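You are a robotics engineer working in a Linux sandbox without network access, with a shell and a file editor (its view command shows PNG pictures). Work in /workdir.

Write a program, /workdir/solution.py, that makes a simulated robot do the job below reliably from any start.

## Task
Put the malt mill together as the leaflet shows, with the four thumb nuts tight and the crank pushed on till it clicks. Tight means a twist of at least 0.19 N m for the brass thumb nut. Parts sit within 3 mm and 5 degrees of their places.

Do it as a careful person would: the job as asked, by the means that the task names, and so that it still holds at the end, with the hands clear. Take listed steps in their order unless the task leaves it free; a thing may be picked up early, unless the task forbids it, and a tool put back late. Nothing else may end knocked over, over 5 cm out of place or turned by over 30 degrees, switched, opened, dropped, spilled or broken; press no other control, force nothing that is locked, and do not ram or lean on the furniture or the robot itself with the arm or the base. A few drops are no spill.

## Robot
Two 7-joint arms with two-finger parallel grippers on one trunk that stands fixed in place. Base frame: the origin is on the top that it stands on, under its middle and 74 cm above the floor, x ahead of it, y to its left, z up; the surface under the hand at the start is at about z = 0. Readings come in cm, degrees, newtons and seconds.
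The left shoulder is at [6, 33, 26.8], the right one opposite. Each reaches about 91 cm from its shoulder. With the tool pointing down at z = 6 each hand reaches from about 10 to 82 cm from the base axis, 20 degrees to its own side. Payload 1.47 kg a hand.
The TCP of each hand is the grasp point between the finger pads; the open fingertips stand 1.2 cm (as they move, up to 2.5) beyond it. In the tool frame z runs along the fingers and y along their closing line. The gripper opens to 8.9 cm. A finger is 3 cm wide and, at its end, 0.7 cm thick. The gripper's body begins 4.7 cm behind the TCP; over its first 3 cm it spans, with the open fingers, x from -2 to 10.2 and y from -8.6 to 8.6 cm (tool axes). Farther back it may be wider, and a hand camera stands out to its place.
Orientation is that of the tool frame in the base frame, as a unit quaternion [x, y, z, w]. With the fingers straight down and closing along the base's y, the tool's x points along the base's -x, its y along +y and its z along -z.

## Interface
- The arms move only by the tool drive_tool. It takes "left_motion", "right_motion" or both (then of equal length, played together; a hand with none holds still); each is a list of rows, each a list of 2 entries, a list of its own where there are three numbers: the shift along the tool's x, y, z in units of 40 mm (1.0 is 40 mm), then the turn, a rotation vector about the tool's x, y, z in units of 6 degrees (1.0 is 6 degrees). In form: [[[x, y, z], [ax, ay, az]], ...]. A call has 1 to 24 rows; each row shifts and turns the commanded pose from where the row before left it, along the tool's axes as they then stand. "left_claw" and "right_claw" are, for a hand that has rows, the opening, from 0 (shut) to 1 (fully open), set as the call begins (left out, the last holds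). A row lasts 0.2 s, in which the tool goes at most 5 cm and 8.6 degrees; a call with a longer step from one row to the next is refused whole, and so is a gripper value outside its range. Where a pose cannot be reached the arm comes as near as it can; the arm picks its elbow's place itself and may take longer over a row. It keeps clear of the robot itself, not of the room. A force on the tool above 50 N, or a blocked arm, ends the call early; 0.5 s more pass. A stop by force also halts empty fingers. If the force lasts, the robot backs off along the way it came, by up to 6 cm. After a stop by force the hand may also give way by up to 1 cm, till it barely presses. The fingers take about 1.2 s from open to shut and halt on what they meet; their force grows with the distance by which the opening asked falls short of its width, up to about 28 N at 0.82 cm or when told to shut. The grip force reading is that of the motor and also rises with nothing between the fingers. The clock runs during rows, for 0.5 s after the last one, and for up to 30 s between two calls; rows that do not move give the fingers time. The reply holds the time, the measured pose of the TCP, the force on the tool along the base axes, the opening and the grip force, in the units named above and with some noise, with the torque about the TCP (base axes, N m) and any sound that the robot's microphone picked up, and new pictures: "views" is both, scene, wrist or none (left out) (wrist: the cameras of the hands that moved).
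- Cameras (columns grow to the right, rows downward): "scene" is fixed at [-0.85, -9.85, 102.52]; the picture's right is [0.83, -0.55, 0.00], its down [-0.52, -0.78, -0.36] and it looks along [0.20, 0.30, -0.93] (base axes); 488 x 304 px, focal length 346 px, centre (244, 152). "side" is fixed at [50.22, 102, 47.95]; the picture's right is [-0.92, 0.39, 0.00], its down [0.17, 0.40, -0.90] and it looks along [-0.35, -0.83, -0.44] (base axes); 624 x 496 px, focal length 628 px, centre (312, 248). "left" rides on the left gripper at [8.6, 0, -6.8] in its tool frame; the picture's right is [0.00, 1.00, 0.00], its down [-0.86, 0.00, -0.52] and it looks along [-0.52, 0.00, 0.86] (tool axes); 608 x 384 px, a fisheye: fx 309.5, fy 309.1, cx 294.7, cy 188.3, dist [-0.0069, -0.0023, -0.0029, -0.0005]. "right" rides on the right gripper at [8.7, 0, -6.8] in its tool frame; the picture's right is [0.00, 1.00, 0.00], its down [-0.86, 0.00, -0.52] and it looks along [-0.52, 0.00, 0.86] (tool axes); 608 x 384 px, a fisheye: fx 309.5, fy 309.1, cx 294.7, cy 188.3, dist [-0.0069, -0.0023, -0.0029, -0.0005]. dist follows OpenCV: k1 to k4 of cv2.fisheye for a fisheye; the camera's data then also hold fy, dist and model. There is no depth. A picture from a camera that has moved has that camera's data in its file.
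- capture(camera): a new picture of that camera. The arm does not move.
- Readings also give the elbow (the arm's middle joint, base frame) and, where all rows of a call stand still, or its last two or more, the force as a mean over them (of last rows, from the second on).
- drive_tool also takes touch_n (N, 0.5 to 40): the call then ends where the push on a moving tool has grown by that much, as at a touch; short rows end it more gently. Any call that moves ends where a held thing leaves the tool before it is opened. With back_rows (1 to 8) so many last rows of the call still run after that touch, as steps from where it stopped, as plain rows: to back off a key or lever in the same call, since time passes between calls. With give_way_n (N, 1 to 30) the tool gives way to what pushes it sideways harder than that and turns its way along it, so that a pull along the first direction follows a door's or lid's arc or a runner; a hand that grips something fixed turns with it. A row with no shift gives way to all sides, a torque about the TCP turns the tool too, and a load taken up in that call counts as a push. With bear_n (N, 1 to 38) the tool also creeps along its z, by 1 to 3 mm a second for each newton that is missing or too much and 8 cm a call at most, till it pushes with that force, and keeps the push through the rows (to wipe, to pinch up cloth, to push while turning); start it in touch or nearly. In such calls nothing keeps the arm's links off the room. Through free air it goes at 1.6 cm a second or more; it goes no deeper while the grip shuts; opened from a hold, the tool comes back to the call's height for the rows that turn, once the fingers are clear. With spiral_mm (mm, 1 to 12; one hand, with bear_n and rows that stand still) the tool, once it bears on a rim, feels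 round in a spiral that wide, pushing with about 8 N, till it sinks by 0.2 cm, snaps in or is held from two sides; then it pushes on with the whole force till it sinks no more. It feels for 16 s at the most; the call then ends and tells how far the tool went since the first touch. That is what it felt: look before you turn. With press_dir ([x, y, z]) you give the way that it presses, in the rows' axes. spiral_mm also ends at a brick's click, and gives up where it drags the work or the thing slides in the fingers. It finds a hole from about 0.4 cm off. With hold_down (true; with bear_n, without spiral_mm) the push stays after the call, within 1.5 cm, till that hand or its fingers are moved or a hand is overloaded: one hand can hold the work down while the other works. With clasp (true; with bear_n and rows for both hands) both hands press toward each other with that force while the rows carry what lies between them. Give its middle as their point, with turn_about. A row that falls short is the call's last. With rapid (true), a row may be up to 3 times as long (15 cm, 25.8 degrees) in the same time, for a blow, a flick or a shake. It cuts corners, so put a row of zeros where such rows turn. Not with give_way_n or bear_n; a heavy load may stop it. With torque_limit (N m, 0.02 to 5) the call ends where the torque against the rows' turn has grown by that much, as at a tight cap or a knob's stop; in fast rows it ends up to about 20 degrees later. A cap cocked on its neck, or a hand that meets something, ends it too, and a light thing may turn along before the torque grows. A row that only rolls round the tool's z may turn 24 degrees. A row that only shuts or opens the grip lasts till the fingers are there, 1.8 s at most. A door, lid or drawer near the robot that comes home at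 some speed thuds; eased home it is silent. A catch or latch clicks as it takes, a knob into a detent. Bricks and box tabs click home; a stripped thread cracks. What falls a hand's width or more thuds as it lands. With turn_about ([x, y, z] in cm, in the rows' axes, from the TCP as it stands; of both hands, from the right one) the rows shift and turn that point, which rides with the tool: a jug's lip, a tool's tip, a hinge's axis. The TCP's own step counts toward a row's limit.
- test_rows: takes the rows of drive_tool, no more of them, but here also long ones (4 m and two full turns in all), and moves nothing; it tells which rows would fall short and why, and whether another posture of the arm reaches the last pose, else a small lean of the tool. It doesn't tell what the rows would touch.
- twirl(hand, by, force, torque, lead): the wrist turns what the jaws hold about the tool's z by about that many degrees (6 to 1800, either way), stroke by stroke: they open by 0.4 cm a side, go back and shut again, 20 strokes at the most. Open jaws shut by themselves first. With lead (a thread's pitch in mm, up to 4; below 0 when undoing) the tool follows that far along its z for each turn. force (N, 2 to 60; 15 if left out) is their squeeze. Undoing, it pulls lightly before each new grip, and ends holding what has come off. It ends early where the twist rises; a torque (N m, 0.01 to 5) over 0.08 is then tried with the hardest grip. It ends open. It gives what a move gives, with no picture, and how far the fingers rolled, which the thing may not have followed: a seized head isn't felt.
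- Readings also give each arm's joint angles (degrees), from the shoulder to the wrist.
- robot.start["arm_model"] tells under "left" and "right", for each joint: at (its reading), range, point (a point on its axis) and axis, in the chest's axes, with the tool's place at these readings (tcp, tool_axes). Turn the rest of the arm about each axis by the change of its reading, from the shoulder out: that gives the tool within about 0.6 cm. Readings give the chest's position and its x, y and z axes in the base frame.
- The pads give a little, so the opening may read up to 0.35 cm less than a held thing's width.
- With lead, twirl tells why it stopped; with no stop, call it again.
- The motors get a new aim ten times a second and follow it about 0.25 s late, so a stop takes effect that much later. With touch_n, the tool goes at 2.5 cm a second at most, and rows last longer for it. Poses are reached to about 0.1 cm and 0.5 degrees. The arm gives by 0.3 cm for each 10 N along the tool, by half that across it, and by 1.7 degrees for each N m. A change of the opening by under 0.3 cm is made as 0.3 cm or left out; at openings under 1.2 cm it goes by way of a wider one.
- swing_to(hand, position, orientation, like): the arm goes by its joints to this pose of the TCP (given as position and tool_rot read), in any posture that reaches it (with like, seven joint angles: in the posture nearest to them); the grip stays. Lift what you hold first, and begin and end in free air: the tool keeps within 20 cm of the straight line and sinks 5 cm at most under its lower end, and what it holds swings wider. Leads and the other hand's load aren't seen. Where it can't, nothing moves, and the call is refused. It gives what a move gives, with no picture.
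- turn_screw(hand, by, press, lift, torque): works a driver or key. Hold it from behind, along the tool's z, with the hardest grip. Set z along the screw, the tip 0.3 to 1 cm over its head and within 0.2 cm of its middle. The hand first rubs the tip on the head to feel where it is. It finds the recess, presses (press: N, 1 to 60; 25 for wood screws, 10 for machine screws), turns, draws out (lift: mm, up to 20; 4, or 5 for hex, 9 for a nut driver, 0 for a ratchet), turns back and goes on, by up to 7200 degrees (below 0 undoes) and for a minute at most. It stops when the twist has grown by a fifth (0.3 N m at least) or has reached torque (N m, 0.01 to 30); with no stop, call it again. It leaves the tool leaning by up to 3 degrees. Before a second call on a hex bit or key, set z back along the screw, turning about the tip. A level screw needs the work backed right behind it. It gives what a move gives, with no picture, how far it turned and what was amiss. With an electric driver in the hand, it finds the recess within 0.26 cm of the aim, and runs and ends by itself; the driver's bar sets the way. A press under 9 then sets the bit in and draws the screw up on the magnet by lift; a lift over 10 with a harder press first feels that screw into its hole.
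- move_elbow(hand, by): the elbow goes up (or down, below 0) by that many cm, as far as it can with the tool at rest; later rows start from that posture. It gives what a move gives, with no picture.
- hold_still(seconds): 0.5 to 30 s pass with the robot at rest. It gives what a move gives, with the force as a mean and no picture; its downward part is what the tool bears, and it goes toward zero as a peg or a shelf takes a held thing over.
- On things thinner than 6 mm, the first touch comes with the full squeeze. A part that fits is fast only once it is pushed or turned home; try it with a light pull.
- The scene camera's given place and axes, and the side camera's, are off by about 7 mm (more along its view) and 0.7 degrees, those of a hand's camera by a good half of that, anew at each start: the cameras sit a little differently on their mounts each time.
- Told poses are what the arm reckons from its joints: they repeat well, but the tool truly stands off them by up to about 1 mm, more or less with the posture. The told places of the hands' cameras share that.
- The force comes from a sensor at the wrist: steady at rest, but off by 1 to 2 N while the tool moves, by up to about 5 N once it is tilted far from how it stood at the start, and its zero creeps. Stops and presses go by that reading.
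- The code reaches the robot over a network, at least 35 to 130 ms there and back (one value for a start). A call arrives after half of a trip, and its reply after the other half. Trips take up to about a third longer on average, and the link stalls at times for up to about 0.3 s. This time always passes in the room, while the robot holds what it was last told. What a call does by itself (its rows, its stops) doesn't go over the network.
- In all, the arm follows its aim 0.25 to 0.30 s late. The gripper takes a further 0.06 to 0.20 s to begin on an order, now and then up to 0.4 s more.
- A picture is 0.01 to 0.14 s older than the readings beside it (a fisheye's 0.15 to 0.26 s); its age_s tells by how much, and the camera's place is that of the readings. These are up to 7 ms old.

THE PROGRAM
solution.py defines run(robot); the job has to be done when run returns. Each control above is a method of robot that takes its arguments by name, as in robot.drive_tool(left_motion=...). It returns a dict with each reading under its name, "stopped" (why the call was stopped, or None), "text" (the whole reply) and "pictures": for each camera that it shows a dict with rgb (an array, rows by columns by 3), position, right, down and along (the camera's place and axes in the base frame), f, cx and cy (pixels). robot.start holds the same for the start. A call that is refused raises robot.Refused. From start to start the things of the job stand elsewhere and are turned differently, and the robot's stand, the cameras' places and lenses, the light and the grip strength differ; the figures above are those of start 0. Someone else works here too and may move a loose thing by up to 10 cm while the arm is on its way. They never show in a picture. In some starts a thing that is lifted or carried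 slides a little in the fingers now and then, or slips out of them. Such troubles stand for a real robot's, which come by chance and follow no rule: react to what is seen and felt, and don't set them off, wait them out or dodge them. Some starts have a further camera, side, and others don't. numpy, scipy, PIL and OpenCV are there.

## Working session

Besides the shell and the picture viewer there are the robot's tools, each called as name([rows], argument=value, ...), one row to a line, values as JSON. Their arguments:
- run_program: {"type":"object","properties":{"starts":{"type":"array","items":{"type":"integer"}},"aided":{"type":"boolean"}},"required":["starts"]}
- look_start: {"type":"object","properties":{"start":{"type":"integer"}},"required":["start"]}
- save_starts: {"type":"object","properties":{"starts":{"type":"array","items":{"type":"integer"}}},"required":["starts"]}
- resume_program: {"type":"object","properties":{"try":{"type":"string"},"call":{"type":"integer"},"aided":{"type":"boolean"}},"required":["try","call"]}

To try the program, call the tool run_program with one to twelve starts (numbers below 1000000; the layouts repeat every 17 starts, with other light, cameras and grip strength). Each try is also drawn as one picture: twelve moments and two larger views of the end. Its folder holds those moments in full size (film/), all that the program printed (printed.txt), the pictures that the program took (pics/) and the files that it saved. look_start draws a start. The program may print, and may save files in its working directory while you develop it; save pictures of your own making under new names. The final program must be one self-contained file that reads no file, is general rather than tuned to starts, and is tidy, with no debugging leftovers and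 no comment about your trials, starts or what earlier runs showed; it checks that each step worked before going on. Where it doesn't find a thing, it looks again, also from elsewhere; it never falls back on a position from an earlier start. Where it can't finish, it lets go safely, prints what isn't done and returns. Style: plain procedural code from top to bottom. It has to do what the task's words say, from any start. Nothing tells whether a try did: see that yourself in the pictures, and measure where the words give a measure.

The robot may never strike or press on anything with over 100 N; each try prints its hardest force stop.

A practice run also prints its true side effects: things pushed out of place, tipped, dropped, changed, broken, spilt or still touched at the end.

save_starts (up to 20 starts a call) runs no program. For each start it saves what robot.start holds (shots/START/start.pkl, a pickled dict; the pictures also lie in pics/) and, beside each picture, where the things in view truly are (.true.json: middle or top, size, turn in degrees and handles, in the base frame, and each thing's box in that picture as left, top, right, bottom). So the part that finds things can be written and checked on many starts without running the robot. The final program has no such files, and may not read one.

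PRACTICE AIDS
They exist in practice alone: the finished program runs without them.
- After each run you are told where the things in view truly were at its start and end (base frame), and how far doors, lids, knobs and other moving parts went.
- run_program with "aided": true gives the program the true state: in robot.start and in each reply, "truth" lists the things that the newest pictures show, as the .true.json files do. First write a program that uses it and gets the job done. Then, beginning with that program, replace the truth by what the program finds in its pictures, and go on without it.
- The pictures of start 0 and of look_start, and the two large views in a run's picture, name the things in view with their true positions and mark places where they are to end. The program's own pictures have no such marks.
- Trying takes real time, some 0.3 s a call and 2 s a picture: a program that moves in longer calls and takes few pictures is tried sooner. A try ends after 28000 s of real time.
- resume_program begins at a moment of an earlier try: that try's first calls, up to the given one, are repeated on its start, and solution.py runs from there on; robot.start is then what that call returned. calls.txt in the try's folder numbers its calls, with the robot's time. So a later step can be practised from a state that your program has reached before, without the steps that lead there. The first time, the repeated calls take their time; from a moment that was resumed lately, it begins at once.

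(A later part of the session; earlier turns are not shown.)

```bash
cd /workdir; mkdir -p /tmp/src_nudge && cp src/*.py /tmp/src_nudge/ && cp /tmp/src_040b/*.py src/ && cat dev/mk.sh && dev/mk.sh && python3 dev/lint.py; python3 -m py_compile solution.py && md5sum solution.py && wc solution.py && cp solution.py /tmp/final_041.py; sed -n 1,420p solution.py
```

```text
#!/bin/bash
# mk.sh extra.py... -> solution.py = src/*.py + extras
cd /workdir; cat src/*.py "$@" > solution.py; python3 -c "compile(open('solution.py').read(),'s','exec')"
unused ['run'] twice []
tab_grips shadows {'spots'}
long lines Counter({130: 44, 140: 2}) 2031
d96ef0eb6fe24a095f62bb5570812a10  solution.py
  2030  13729 101414 solution.py
"""Assemble the malt mill. Lengths are in cm, angles in degrees, poses are 4 x 4 matrices."""
import itertools

import cv2
import numpy as np
from scipy.spatial import ConvexHull
from scipy.spatial.transform import Rotation

HANDS = ('left', 'right')
OTHER = {'left': 'right', 'right': 'left'}


class Stuck(Exception):
    """A step that cannot be carried on with as it stands."""


# ---------------------------------------------------------------- poses

def rot(axis, angle):
    """Rotation matrices about the x, y or z axis (0, 1, 2), for one angle or an array of them."""
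    angle = np.radians(np.asarray(angle, float))
    j, k = (axis + 1) % 3, (axis + 2) % 3
    R = np.zeros(angle.shape + (3, 3))
    R[..., axis, axis] = 1
    R[..., j, j] = R[..., k, k] = np.cos(angle)
    R[..., k, j] = np.sin(angle)
    R[..., j, k] = -R[..., k, j]
    return R


def pose(position=(0, 0, 0), R=np.eye(3)):
    T = np.eye(4)
    T[:3, :3], T[:3, 3] = R, position
    return T


def shift(x=0.0, y=0.0, z=0.0):
    return pose((x, y, z))


def turn(axis, angle):
    return pose(R=rot(axis, angle))


def twist(v):
    """The pose that shifts by v[:3] and turns by the rotation vector v[3:]."""
    return pose(v[:3], Rotation.from_rotvec(v[3:], degrees=True).as_matrix())


def untwist(T):
    return np.r_[T[:3, 3], Rotation.from_matrix(T[:3, :3]).as_rotvec(degrees=True)]


def inv(T):
    return pose(-T[:3, :3].T @ T[:3, 3], T[:3, :3].T)


def carry(T, points):
    return np.asarray(points, float) @ T[:3, :3].T + T[:3, 3]


def norm(v):
    return np.linalg.norm(v, axis=-1)


def unit(v):
    return v / (norm(v)[..., None] + 1e-12)


def wrap(angle, period=360):
    return (angle + period / 2) % period - period / 2


def yaw_of(T):
    return np.degrees(np.arctan2(T[1, 0], T[0, 0]))


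def apart(A, B):
    """The distance and the angle between two poses."""
    v = untwist(inv(A) @ B)
    return norm(v[:3]), norm(v[3:])


def between(A, B, share):
    return A @ twist(untwist(inv(A) @ B) * share)


DOWN = turn(1, 180)


# ---------------------------------------------------------------- convex solids and their edges
# A solid is ten planes (outward normal, offset); an edge sample is a point, a direction and a
# radius, which is not zero where the edge is the outline of a round rod.

def solid(planes):
    planes = np.array(planes, float)
    planes /= norm(planes[:, :3])[:, None]
    return np.concatenate([planes, planes])[:10]


def box(xs, ys, zs):
    return solid([[*(sign * np.eye(3)[axis]), sign * span[sign > 0]]
                  for axis, span in enumerate((xs, ys, zs)) for sign in (-1, 1)])


def hull(points):
    faces = np.unique(ConvexHull(points).equations.round(4) + 0.0, axis=0) * (1, 1, 1, -1)
    return solid([*faces, *box(*zip(np.min(points, 0), np.max(points, 0)))])


def cross_axes(direction):
    u = unit(np.cross(direction, np.eye(3)[np.argmin(abs(direction))]))
    return u, np.cross(direction, u)


def rod(a, b, radius):
    a, b = np.array(a, float), np.array(b, float)
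    along = unit(b - a)
    u, v = cross_axes(along)
    sides = [u * np.cos(t) + v * np.sin(t) for t in np.arange(8) * np.pi / 4]
    return solid([[*-along, -along @ a], [*along, along @ b]] + [[*n, n @ a + 0.96 * radius] for n in sides])


def moved(T, solids):
    normals = solids[..., :3] @ T[:3, :3].T
    return np.concatenate([normals, (solids[..., 3] + normals @ T[:3, 3])[..., None]], -1)


def distance_to(solids, points):
    """For every point and solid, a lower bound of the distance; negative inside."""
    listed = np.asarray(points, np.float32).reshape(-1, 3)
    planes = solids.astype(np.float32)
    result = listed @ planes[:, 0, :3].T - planes[:, 0, 3]
    for k in range(1, 10):
        np.maximum(result, listed @ planes[:, k, :3].T - planes[:, k, 3], out=result)
    return result.reshape(np.shape(points)[:-1] + (len(solids),))


def hidden(solids, eye, points, slack=0.06):
    """Which points have a solid between them and the eye."""
    rays = (points - eye).astype(np.float32)
    enter, leave = np.zeros((len(rays), len(solids)), np.float32), np.ones((len(rays), len(solids)), np.float32)
    for planes in solids.astype(np.float32).transpose(1, 0, 2):
        rate = rays @ planes[:, :3].T + 1e-12
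        share = (planes[:, 3] - slack - planes[:, :3] @ eye.astype(np.float32)) / rate
        np.maximum(enter, share, out=enter, where=rate < 0)
        np.minimum(leave, share, out=leave, where=rate > 0)
    return (enter < leave).any(1)


def line(a, b, radius=0.0, step=0.3):
    a, b = np.array(a, float), np.array(b, float)
    count = max(1, int(norm(b - a) / step))
    points = a + np.outer((np.arange(count) + 0.5) / count, b - a)
    return np.c_[points, np.tile([*unit(b - a), radius], (count, 1))]


def barrel(a, b, radius, step=0.3):
    return np.concatenate([line(a, b, radius, step), line(a, b, -radius, step)])


def ring(centre, axis, radius, count=16):
    u, v = cross_axes(np.eye(3)[axis])
    t = (np.arange(count)[:, None] + 0.5) * 2 * np.pi / count
    return np.c_[centre + radius * (u * np.cos(t) + v * np.sin(t)), v * np.cos(t) - u * np.sin(t), np.zeros(count)]


def rectangle(xs, ys, z, step=0.3):
    corners = [(xs[0], ys[0], z), (xs[1], ys[0], z), (xs[1], ys[1], z), (xs[0], ys[1], z)]
    return np.concatenate([line(corners[k - 1], corners[k], step=step) for k in range(4)])


def moved_edges(T, edges):
    return np.c_[carry(T, edges[:, :3]), edges[:, 3:6] @ T[:3, :3].T, edges[:, 6]]


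def balls_along(a, b, radius):
    count = int(norm(np.subtract(b, a)) / radius) + 2
    return np.c_[np.linspace(a, b, count), np.full(count, radius)]


def both(half, middle=0.0):
    return middle - half, middle + half


# ---------------------------------------------------------------- the parts
# Each part is described in its own frame: z is up when it lies on the mat as delivered. The mill's
# x runs along the rollers towards the crank and its label faces -y.

PLATE_X, STUD_Y, SEAT_Y = 6.0, 4.8, 1.6
BASE_TOP, PLATE_TOP, BLOCK_TOP, BAR_TOP, THREAD_TOP, STUD_TOP = 2.0, 8.8, 11.0, 12.6, 13.1, 14.6
AXIS_Z, SHAFT_END, CRANK_THROW = 11.0, 11.2, 7.4
SIDES = (-1, 1)
ROLLERS, FIXTURES = ('idler', 'drive'), ('cradle', 'leaflet')


def shape(solids, edges, balls, rest=0.0):
    """Solids for sight lines and clearance, visible edges, covering balls, and the origin's height on the mat."""
    return {'solids': np.array(solids), 'edges': np.concatenate(edges), 'balls': np.concatenate(balls), 'rest': rest}


def frame_shape():
    slabs = [(both(8.5), both(7.5), (0, BASE_TOP))] + [(both(0.8, s * PLATE_X), both(6.2), (BASE_TOP, PLATE_TOP)) for s in SIDES]
    rods = ([((sx * PLATE_X, sy * STUD_Y, PLATE_TOP), (sx * PLATE_X, sy * STUD_Y, STUD_TOP), 0.3) for sx in SIDES for sy in SIDES]
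            + [((-5.2, s * 5.4, 7.1), (5.2, s * 5.4, 7.1), 0.4) for s in SIDES])
    return shape([box(*slab) for slab in slabs] + [rod(*r) for r in rods],
                 [rectangle(xs, ys, zs[1]) for xs, ys, zs in slabs]
                 + [line((x, y, zs[0]), (x, y, zs[1])) for xs, ys, zs in slabs[1:] for x in xs for y in ys],
                 [balls_along((-7.6, y, 1), (7.6, y, 1), 1.05) for y in (-6.6, -2.2, 2.2, 6.6)]
                 + [balls_along((s * 7.6, -6.6, 1), (s * 7.6, 6.6, 1), 1.05) for s in SIDES]
                 + [balls_along((s * PLATE_X, -5, z), (s * PLATE_X, 5, z), 1.6) for s in SIDES for z in (5, 8, 13)])


def beam_edges(height, notched):
    """The edges of a bearing block or bar; its two seats are cut into the face at the height given."""
    spans = [(-6.2, -SEAT_Y - 0.53), (0.53 - SEAT_Y, SEAT_Y - 0.53), (SEAT_Y + 0.53, 6.2)]
    arcs = np.concatenate([ring((sx * 0.8, sy * SEAT_Y, notched), 0, 0.53, 14) for sx in SIDES for sy in SIDES])
    return ([rectangle(both(0.8), span, notched, 0.25) for span in spans] + [rectangle(both(0.8), both(6.2), height - notched, 0.25)]
            + [line((sx * 0.8, sy * 6.2, 0), (sx * 0.8, sy * 6.2, height), step=0.25) for sx in SIDES for sy in SIDES]
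            + [ring((0, s * STUD_Y, z), 2, 0.36, 12) for s in SIDES for z in (0, height)]
            + [arcs[abs(arcs[:, 2] - height / 2) < height / 2]])


def roller_shape(end):
    return shape([rod((-5, 0, 0), (5, 0, 0), 1.5), rod((-8.8, 0, 0), (end, 0, 0), 0.5)],
                 [barrel((-5, 0, 0), (5, 0, 0), 1.5), barrel((-8.7, 0, 0), (-5, 0, 0), 0.5), barrel((5, 0, 0), (end - 0.1, 0, 0), 0.5)]
                 + [ring((5 * s, 0, 0), 0, 1.5, 24) for s in SIDES] + [ring((x, 0, 0), 0, 0.45, 10) for x in (-8.8, end)],
                 [balls_along((-8.4, 0, 0), (end - 0.4, 0, 0), 0.55), balls_along((-3.8, 0, 0), (3.8, 0, 0), 1.55)], rest=1.5)


def cradle_shape():
    rails = [(both(0.5, s * 5.9), span, (0.4, 2.3)) for s in SIDES for span in ((-6, -4.1), (-2.9, 2.9), (4.1, 6))]
    return shape([box(both(6.4), both(6), (0, 0.4))] + [box(*rail) for rail in rails],
                 [rectangle(both(6.4), both(6), 0.4)] + [rectangle(xs, ys, 2.3) for xs, ys, _ in rails], [np.zeros((0, 4))])


def hopper_shape():
    levels = [(5.0, 2.6, 0.0), (5.0, 2.6, 2.6), (8.5, 6.4, 8.4), (8.5, 6.4, 10.0)]
    corners = [(-1, -1), (1, -1), (1, 1), (-1, 1)]
    walls = [hull([(sx * (x - inset), sy * (y - inset), z) for x, y, z in levels[k:k + 2] for sx, sy in (corners[c - 1], corners[c])
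                   for inset in (0, 0.2)]) for k in range(3) for c in range(4)]
    creases = [line(*[(sx * x, sy * y, z) for x, y, z in levels[k:k + 2]], step=0.4) for k in range(3) for sx, sy in corners]
    outlines = [rectangle(both(x), both(y), z, 0.4) for x, y, z in levels + [(4.85, 2.45, 2.6), (8.35, 6.25, 8.4), (8.33, 6.24, 10.0)]]
    tabs = [(both(1, s * PLATE_X), both(2.6)) for s in SIDES]
    return shape(walls + [box(*tab, (0, 0.25)) for tab in tabs],
                 creases + outlines + [rectangle(*tab, 0.25) for tab in tabs] + [ring((s * PLATE_X, 0, 0.25), 2, 0.4, 12) for s in SIDES],
                 [balls_along((-6, y, 1), (6, y, 1), 1.05) for y in (-1.6, 0, 1.6)]
                 + [balls_along(*[(sx * x, sy * y, z) for sx, sy in (corners[c - 1], corners[c])], 1.3)
                    for x, y, z in ((4.8, 2.5, 4), (6.1, 3.9, 6.2), (7.4, 5.3, 8.8)) for c in range(4)])


def crank_shape():
    """The origin is the mouth of the bore; x runs out along the handle and y along the arm."""
    hub, handle = ((0.05, 0, 0), (2.33, 0, 0), 1.19), ((3.1, CRANK_THROW, 0), (8.6, CRANK_THROW, 0), 1.21)
    rails = ([barrel((x, 1.2, z), (x, 8.05, z), 0.155) for x in (1.59, 2.03) for z in both(0.7)]
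             + [barrel((x, 8.2, -0.7), (x, 8.2, 0.7), 0.155) for x in (1.59, 2.03)])
    return shape([rod(*hub), rod((2.6, CRANK_THROW, 0), (8.9, CRANK_THROW, 0), 1.21), box((1.43, 2.19), (0.7, 8.36), both(0.85))],
                 [barrel(*hub, step=0.2), barrel(*handle), *rails, ring((0, 0, 0), 0, 1.09, 28), ring((2.38, 0, 0), 0, 1.09, 28),
                  ring((9.26, CRANK_THROW, 0), 0, 0.89, 20)],
                 [[(1.2, 0, 0, 1.4)], balls_along((2, 1, 0), (2, 7.6, 0), 0.95),
                  balls_along((3.3, CRANK_THROW, 0), (8.2, CRANK_THROW, 0), 1.25)], rest=1.2)


def leaflet_shape():
    """The origin is the middle of the sheet's lower edge; it leans back along x."""
    sheet = [(0, -21, 0), (0, 21, 0), (13.2, 21, 26.5), (13.2, -21, 26.5)]
    return shape([hull(sheet + [(19.3, -21, 0), (19.3, 21, 0)])],
                 [line(sheet[k - 1], sheet[k], step=0.7) for k in range(4)], [np.zeros((0, 4))])


SHAPES = {
    'frame': frame_shape(),
    'block': shape([box(both(0.8), both(6.2), (0, 2.2))], beam_edges(2.2, 2.2), [balls_along((0, -5.3, 1.1), (0, 5.3, 1.1), 1.15)]),
    'bar': shape([box(both(0.8), both(6.2), (0, 1.6)), rod((0, 0, 1.6), (0, 0, 2.8), 0.25)],
                 beam_edges(1.6, 0.0) + [barrel((0, 0, 1.6), (0, 0, 2.8), 0.25, 0.2)], [balls_along((0, -5.4, 0.9), (0, 5.4, 0.9), 0.95)]),
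    'idler': roller_shape(8.8),
    'drive': roller_shape(SHAFT_END),
    'nut': shape([rod((0, 0, 0.55), (0, 0, 1.7), 1.3), rod((0, 0, 0), (0, 0, 0.55), 0.8)],
                 [ring((0, 0, 1.7), 2, 1.222, 32), ring((0, 0, 1.7), 2, 0.31, 12), ring((0, 0, 0.6), 2, 1.265, 24),
                  barrel((0, 0, 0.65), (0, 0, 1.6), 1.28, 0.2), ring((0, 0, 0), 2, 0.77, 20), ring((0, 0, 0), 2, 0.35, 12),
                  barrel((0, 0, 0.05), (0, 0, 0.46), 0.8, 0.2)], [[(0, 0, 1.2, 1.25)]]),
    'hopper': hopper_shape(),
    'crank': crank_shape(),
    'cradle': cradle_shape(),
    'leaflet': leaflet_shape(),
}

# The other ways in which a part can come to rest: its name, the turn that lays it so, the spot and the
# width at which it is then gripped (always across y), and how it is to be laid next to get it upright.
FALLEN = {
    'tipped nut': ('nut', turn(1, 50), (0, 0, 1.1), 2.6, 'nut'),
    'nut on its rim': ('nut', turn(1, 90), (0, 0, 1.1), 2.6, 'nut'),
    'overturned nut': ('nut', turn(1, 180), (0, 0, 1.1), 2.6, 'nut on its rim'),
    'block on end': ('block', turn(2, 90) @ turn(0, 90), (0, 3.2, 1.1), 1.6, 'block'),
    'block on its side': ('block', turn(2, 90) @ turn(1, 90), (0, 3.2, 1.1), 2.2, 'block on end'),
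    'overturned block': ('block', turn(2, 90) @ turn(1, 180), (0, 3.2, 1.1), 1.6, 'block on end'),
    'bar on end': ('bar', turn(2, 90) @ turn(0, 90), (0, 3.2, 0.8), 1.6, 'bar'),
    'bar on its side': ('bar', turn(2, 90) @ turn(1, 90), (0, 3.6, 0.8), 1.6, 'bar on end'),
    'hopper on its side': ('hopper', turn(2, 90) @ turn(0, 65.7), (8.4, 0, 9.3), 0.3, 'hopper'),
    'hopper on end': ('hopper', turn(1, 80), (0, 6.3, 9.3), 0.3, 'hopper'),
    'overturned hopper': ('hopper', turn(1, 180), (0, 0, 1.0), 5.2, 'hopper on end'),
    'overturned crank': ('crank', turn(0, 180), None, 2.4, None),
}


def tilted(own, tilt):
    edges = moved_edges(tilt, own['edges'])
    bottom = (edges[:, 2] - abs(edges[:, 6]) * norm(edges[:, 3:5])).min()
    return shape(moved(tilt, own['solids']), [edges], [np.c_[carry(tilt, own['balls'][:, :3]), own['balls'][:, 3]]], -bottom)


SHAPES.update({kind: tilted(SHAPES[name], tilt) for kind, (name, tilt, *_) in FALLEN.items()})

# The walls, the shelf, the camera mast and the feet of the two arms.
ROOM = np.array([box((-99, 99), (-99, -52), (0, 200)), box((64, 99), (-99, 199), (0, 200)), box((-99, -9), (-99, -5), (0, 200)),
                 rod((0, 0, 0), (0, 0, 4.3), 4.8), rod((0, 0, 4), (0, 0, 8.5), 3.9), box((-11, 6.2), both(2.6), (8, 10.8)),
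                 rod((0, 0, 10), (-27, -2, 108), 1.9)]
                + [rod((6, y, 0), (6, y, 1.1), 6.5) for y in (-33, 33)] + [box((-4.5, 2), both(2.5, y), (0, 6)) for y in (-33, 33)])

# What stands on the mat and can block a camera's view: the mast and the arms' columns.
POSTS = np.array([*ROOM[3:], *(rod((6, y, 0), (6, y, 32), 4.9) for y in (-33, 33))])


# ---------------------------------------------------------------- the arms

SHOULDER = {'left': np.array([6, 33, 26.8]), 'right': np.array([6, -33, 26.8])}
JOINT_SIGN = {'left': np.array([-1.0, 1, -1, 1, -1, 1, -1]), 'right': np.ones(7)}
JOINT_OFFSET = np.array([[0, 0, 0], [0, 0, 0], [0, 0, 0], [5.25, 0, 29.3], [-7.75, 0, 34.25], [0, 0, 0], [-7.6, 0, 0]])
JOINT_LOW = np.array([-175.0, -116, -175, -3, -175, -95, -175])
JOINT_HIGH = np.array([175.0, 118, 175, 181, 175, 178, 175])
TOOL_LENGTH = 24.68
FULL_GAP, FINGERTIP_THICKNESS = 8.88, 0.7
PARK = {'left': np.array([-135.0, -10, 60, 105, 8, 85, 0]), 'right': np.array([15.0, -15, 0, 115, 0, 80, 0])}

# Balls that cover the right arm (the left one is its mirror image): link, x, y, z, radius.
ARM_BALLS = np.array(
    [[0, 0, 0, z, 4.9] for z in (-24, -20.5, -17, -13.5, -10, -6)]
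    + [[0, 0, -0.5, 0, 5.4], [1, 0, 3.5, 0, 5.2], [1, 0, 7.5, 0, 5.5], [1, 0, 7.5, 5.5, 5.2], [1, 0, 7.5, 11, 5.4],
       [1, 0, 3.5, 11, 5], [1, 0, 0, 11, 5], [1, 0, 0, 16, 4.8], [2, 0.5, 0, 21, 4.8], [2, 3, 0, 26, 4.8],
       [2, 5.25, 0.5, 29.3, 5], [3, 0, -4, 0, 4.8], [3, 0, -7, 0, 5], [3, -4, -7, 4.5, 4.6], [3, -7.75, -7, 9, 5],
       [3, -7.75, -3, 9, 4.6], [3, -7.75, 0, 9, 4.8], [3, -7.75, 0, 14, 4.6], [3, -7.75, 0, 19, 4.4],
       [4, 0, -3, -12, 3.8], [4, 0, -6.5, -7, 3.5], [4, 0, -6, 0, 4.4], [5, 0, -2, 0, 4], [5, 0, 2.5, 0, 4.4],
       [5, -4, 1, 0, 4.2], [5, -7.6, 0, -1, 4.6], [5, -7.6, 0, 3.5, 4.2]])
TRUNK = slice(0, 14)
WRIST = slice(25, None)


def forward(hand, q):
    """The origins and axes of the seven links and of the tool, for one posture or many."""
    q = np.asarray(q, float) * JOINT_SIGN[hand]
    R = np.broadcast_to(np.eye(3), q.shape[:-1] + (3, 3))
    p = np.broadcast_to(SHOULDER[hand], q.shape[:-1] + (3,))
    origins, axes = [], []
    for joint in range(7):
        p = p + R @ JOINT_OFFSET[joint]
        R = R @ rot(2 - joint % 2, q[..., joint])
        origins.append(p)
        axes.append(R)
    return np.stack(origins + [p + R[..., 2] * TOOL_LENGTH], -2), np.stack(axes + [R @ rot(2, 180)], -3)


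def tool_at(hand, q):
    origins, axes = forward(hand, q)
    return pose(origins[7], axes[7])


def joint_room(q):
    return np.minimum(q - JOINT_LOW, JOINT_HIGH - q).min(-1)


def is_usable(Q):
    """Whether postures keep off the joint limits, with the wrist not flipped and the elbow not hanging out sideways."""
    return (joint_room(Q) > 6) & (abs(Q[..., 4]) < 100) & (Q[..., 5] > -20) & ((Q[..., 1] > -35) | (abs(Q[..., 0]) < 75))


def inverse(hand, T):
    """The usable postures that reach a tool pose, in closed form for a sweep of wrist rolls."""
    q7 = np.arange(-165.0, 166, 2)
    R6 = T[:3, :3] @ rot(2, 180 - q7)
    wrist = T[:3, 3] - R6 @ (JOINT_OFFSET[6] + (0, 0, TOOL_LENGTH)) - SHOULDER[hand]
    upper, fore = JOINT_OFFSET[3], JOINT_OFFSET[4]
    cosine = (norm(wrist) ** 2 - upper @ upper - fore @ fore) / (2 * norm(upper) * norm(fore))
    q4 = np.degrees(np.arctan2(upper[0], upper[2]) - np.arctan2(fore[0], fore[2]) + np.arccos(cosine.clip(-1, 1)))
    in_4, in_6 = rot(1, -q4) @ upper + fore, np.einsum('nji,nj->ni', R6, wrist)
    sine = -in_6[:, 1] / in_4[:, 0]
    real = (abs(cosine) < 0.97) & (abs(sine) < 1)
    q7, R6, q4, in_4, in_6, sine = [np.concatenate([v[real]] * 2) for v in (q7, R6, q4, in_4, in_6, sine)]
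    q5 = np.arcsin(sine)
    q5[real.sum():] = np.pi - q5[real.sum():]
    q6 = np.degrees(np.arctan2(in_4[:, 0] * np.cos(q5), in_4[:, 2]) - np.arctan2(in_6[:, 0], in_6[:, 2]))
    q5 = np.degrees(q5)
    R3 = R6 @ rot(1, -q6) @ rot(2, -q5) @ rot(1, -q4)
    shoulder = np.degrees([np.arctan2(R3[:, 1, 2], R3[:, 0, 2]), np.arccos(R3[:, 2, 2].clip(-1, 1)),
                           np.arctan2(R3[:, 2, 1], -R3[:, 2, 0])])
    Q = np.stack([*shoulder, q4, q5, q6, q7], -1)
    Q = wrap(np.concatenate([Q, Q * (1, -1, 1, 1, 1, 1, 1) + (180, 0, 180, 0, 0, 0, 0)]) * JOINT_SIGN[hand])
    return Q[is_usable(Q)]


def follow(hand, q, goal):
    """The postures that the arm passes through on a straight move, or None if it cannot make it."""
    start = tool_at(hand, q)
    length, angle = apart(start, goal)
    count = int(max(length, angle / 4)) + 1
    path = [np.array(q, float)]
    for share in np.arange(1, count + 1) / count:
        aim, q = between(start, goal, share), path[-1]
        for _ in range(2):
            origins, axes = forward(hand, q)
            spin = axes[np.arange(7), :, 2 - np.arange(7) % 2] * JOINT_SIGN[hand][:, None]
            J = np.c_[np.cross(spin, origins[7] - origins[:7]) / 100, spin].T
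            error = np.r_[(aim[:3, 3] - origins[7]) / 100, Rotation.from_matrix(aim[:3, :3] @ axes[7].T).as_rotvec()]
            q = q + np.degrees(J.T @ np.linalg.solve(J @ J.T + 1e-5 * np.eye(6), error))
        if joint_room(q) < min(3, joint_room(path[0])) or abs(q - path[-1]).max() > 12:
            return None
        path.append(q)
    return np.array(path) if apart(tool_at(hand, path[-1]), goal)[0] < 0.2 else None


def fingertip(gap):
```

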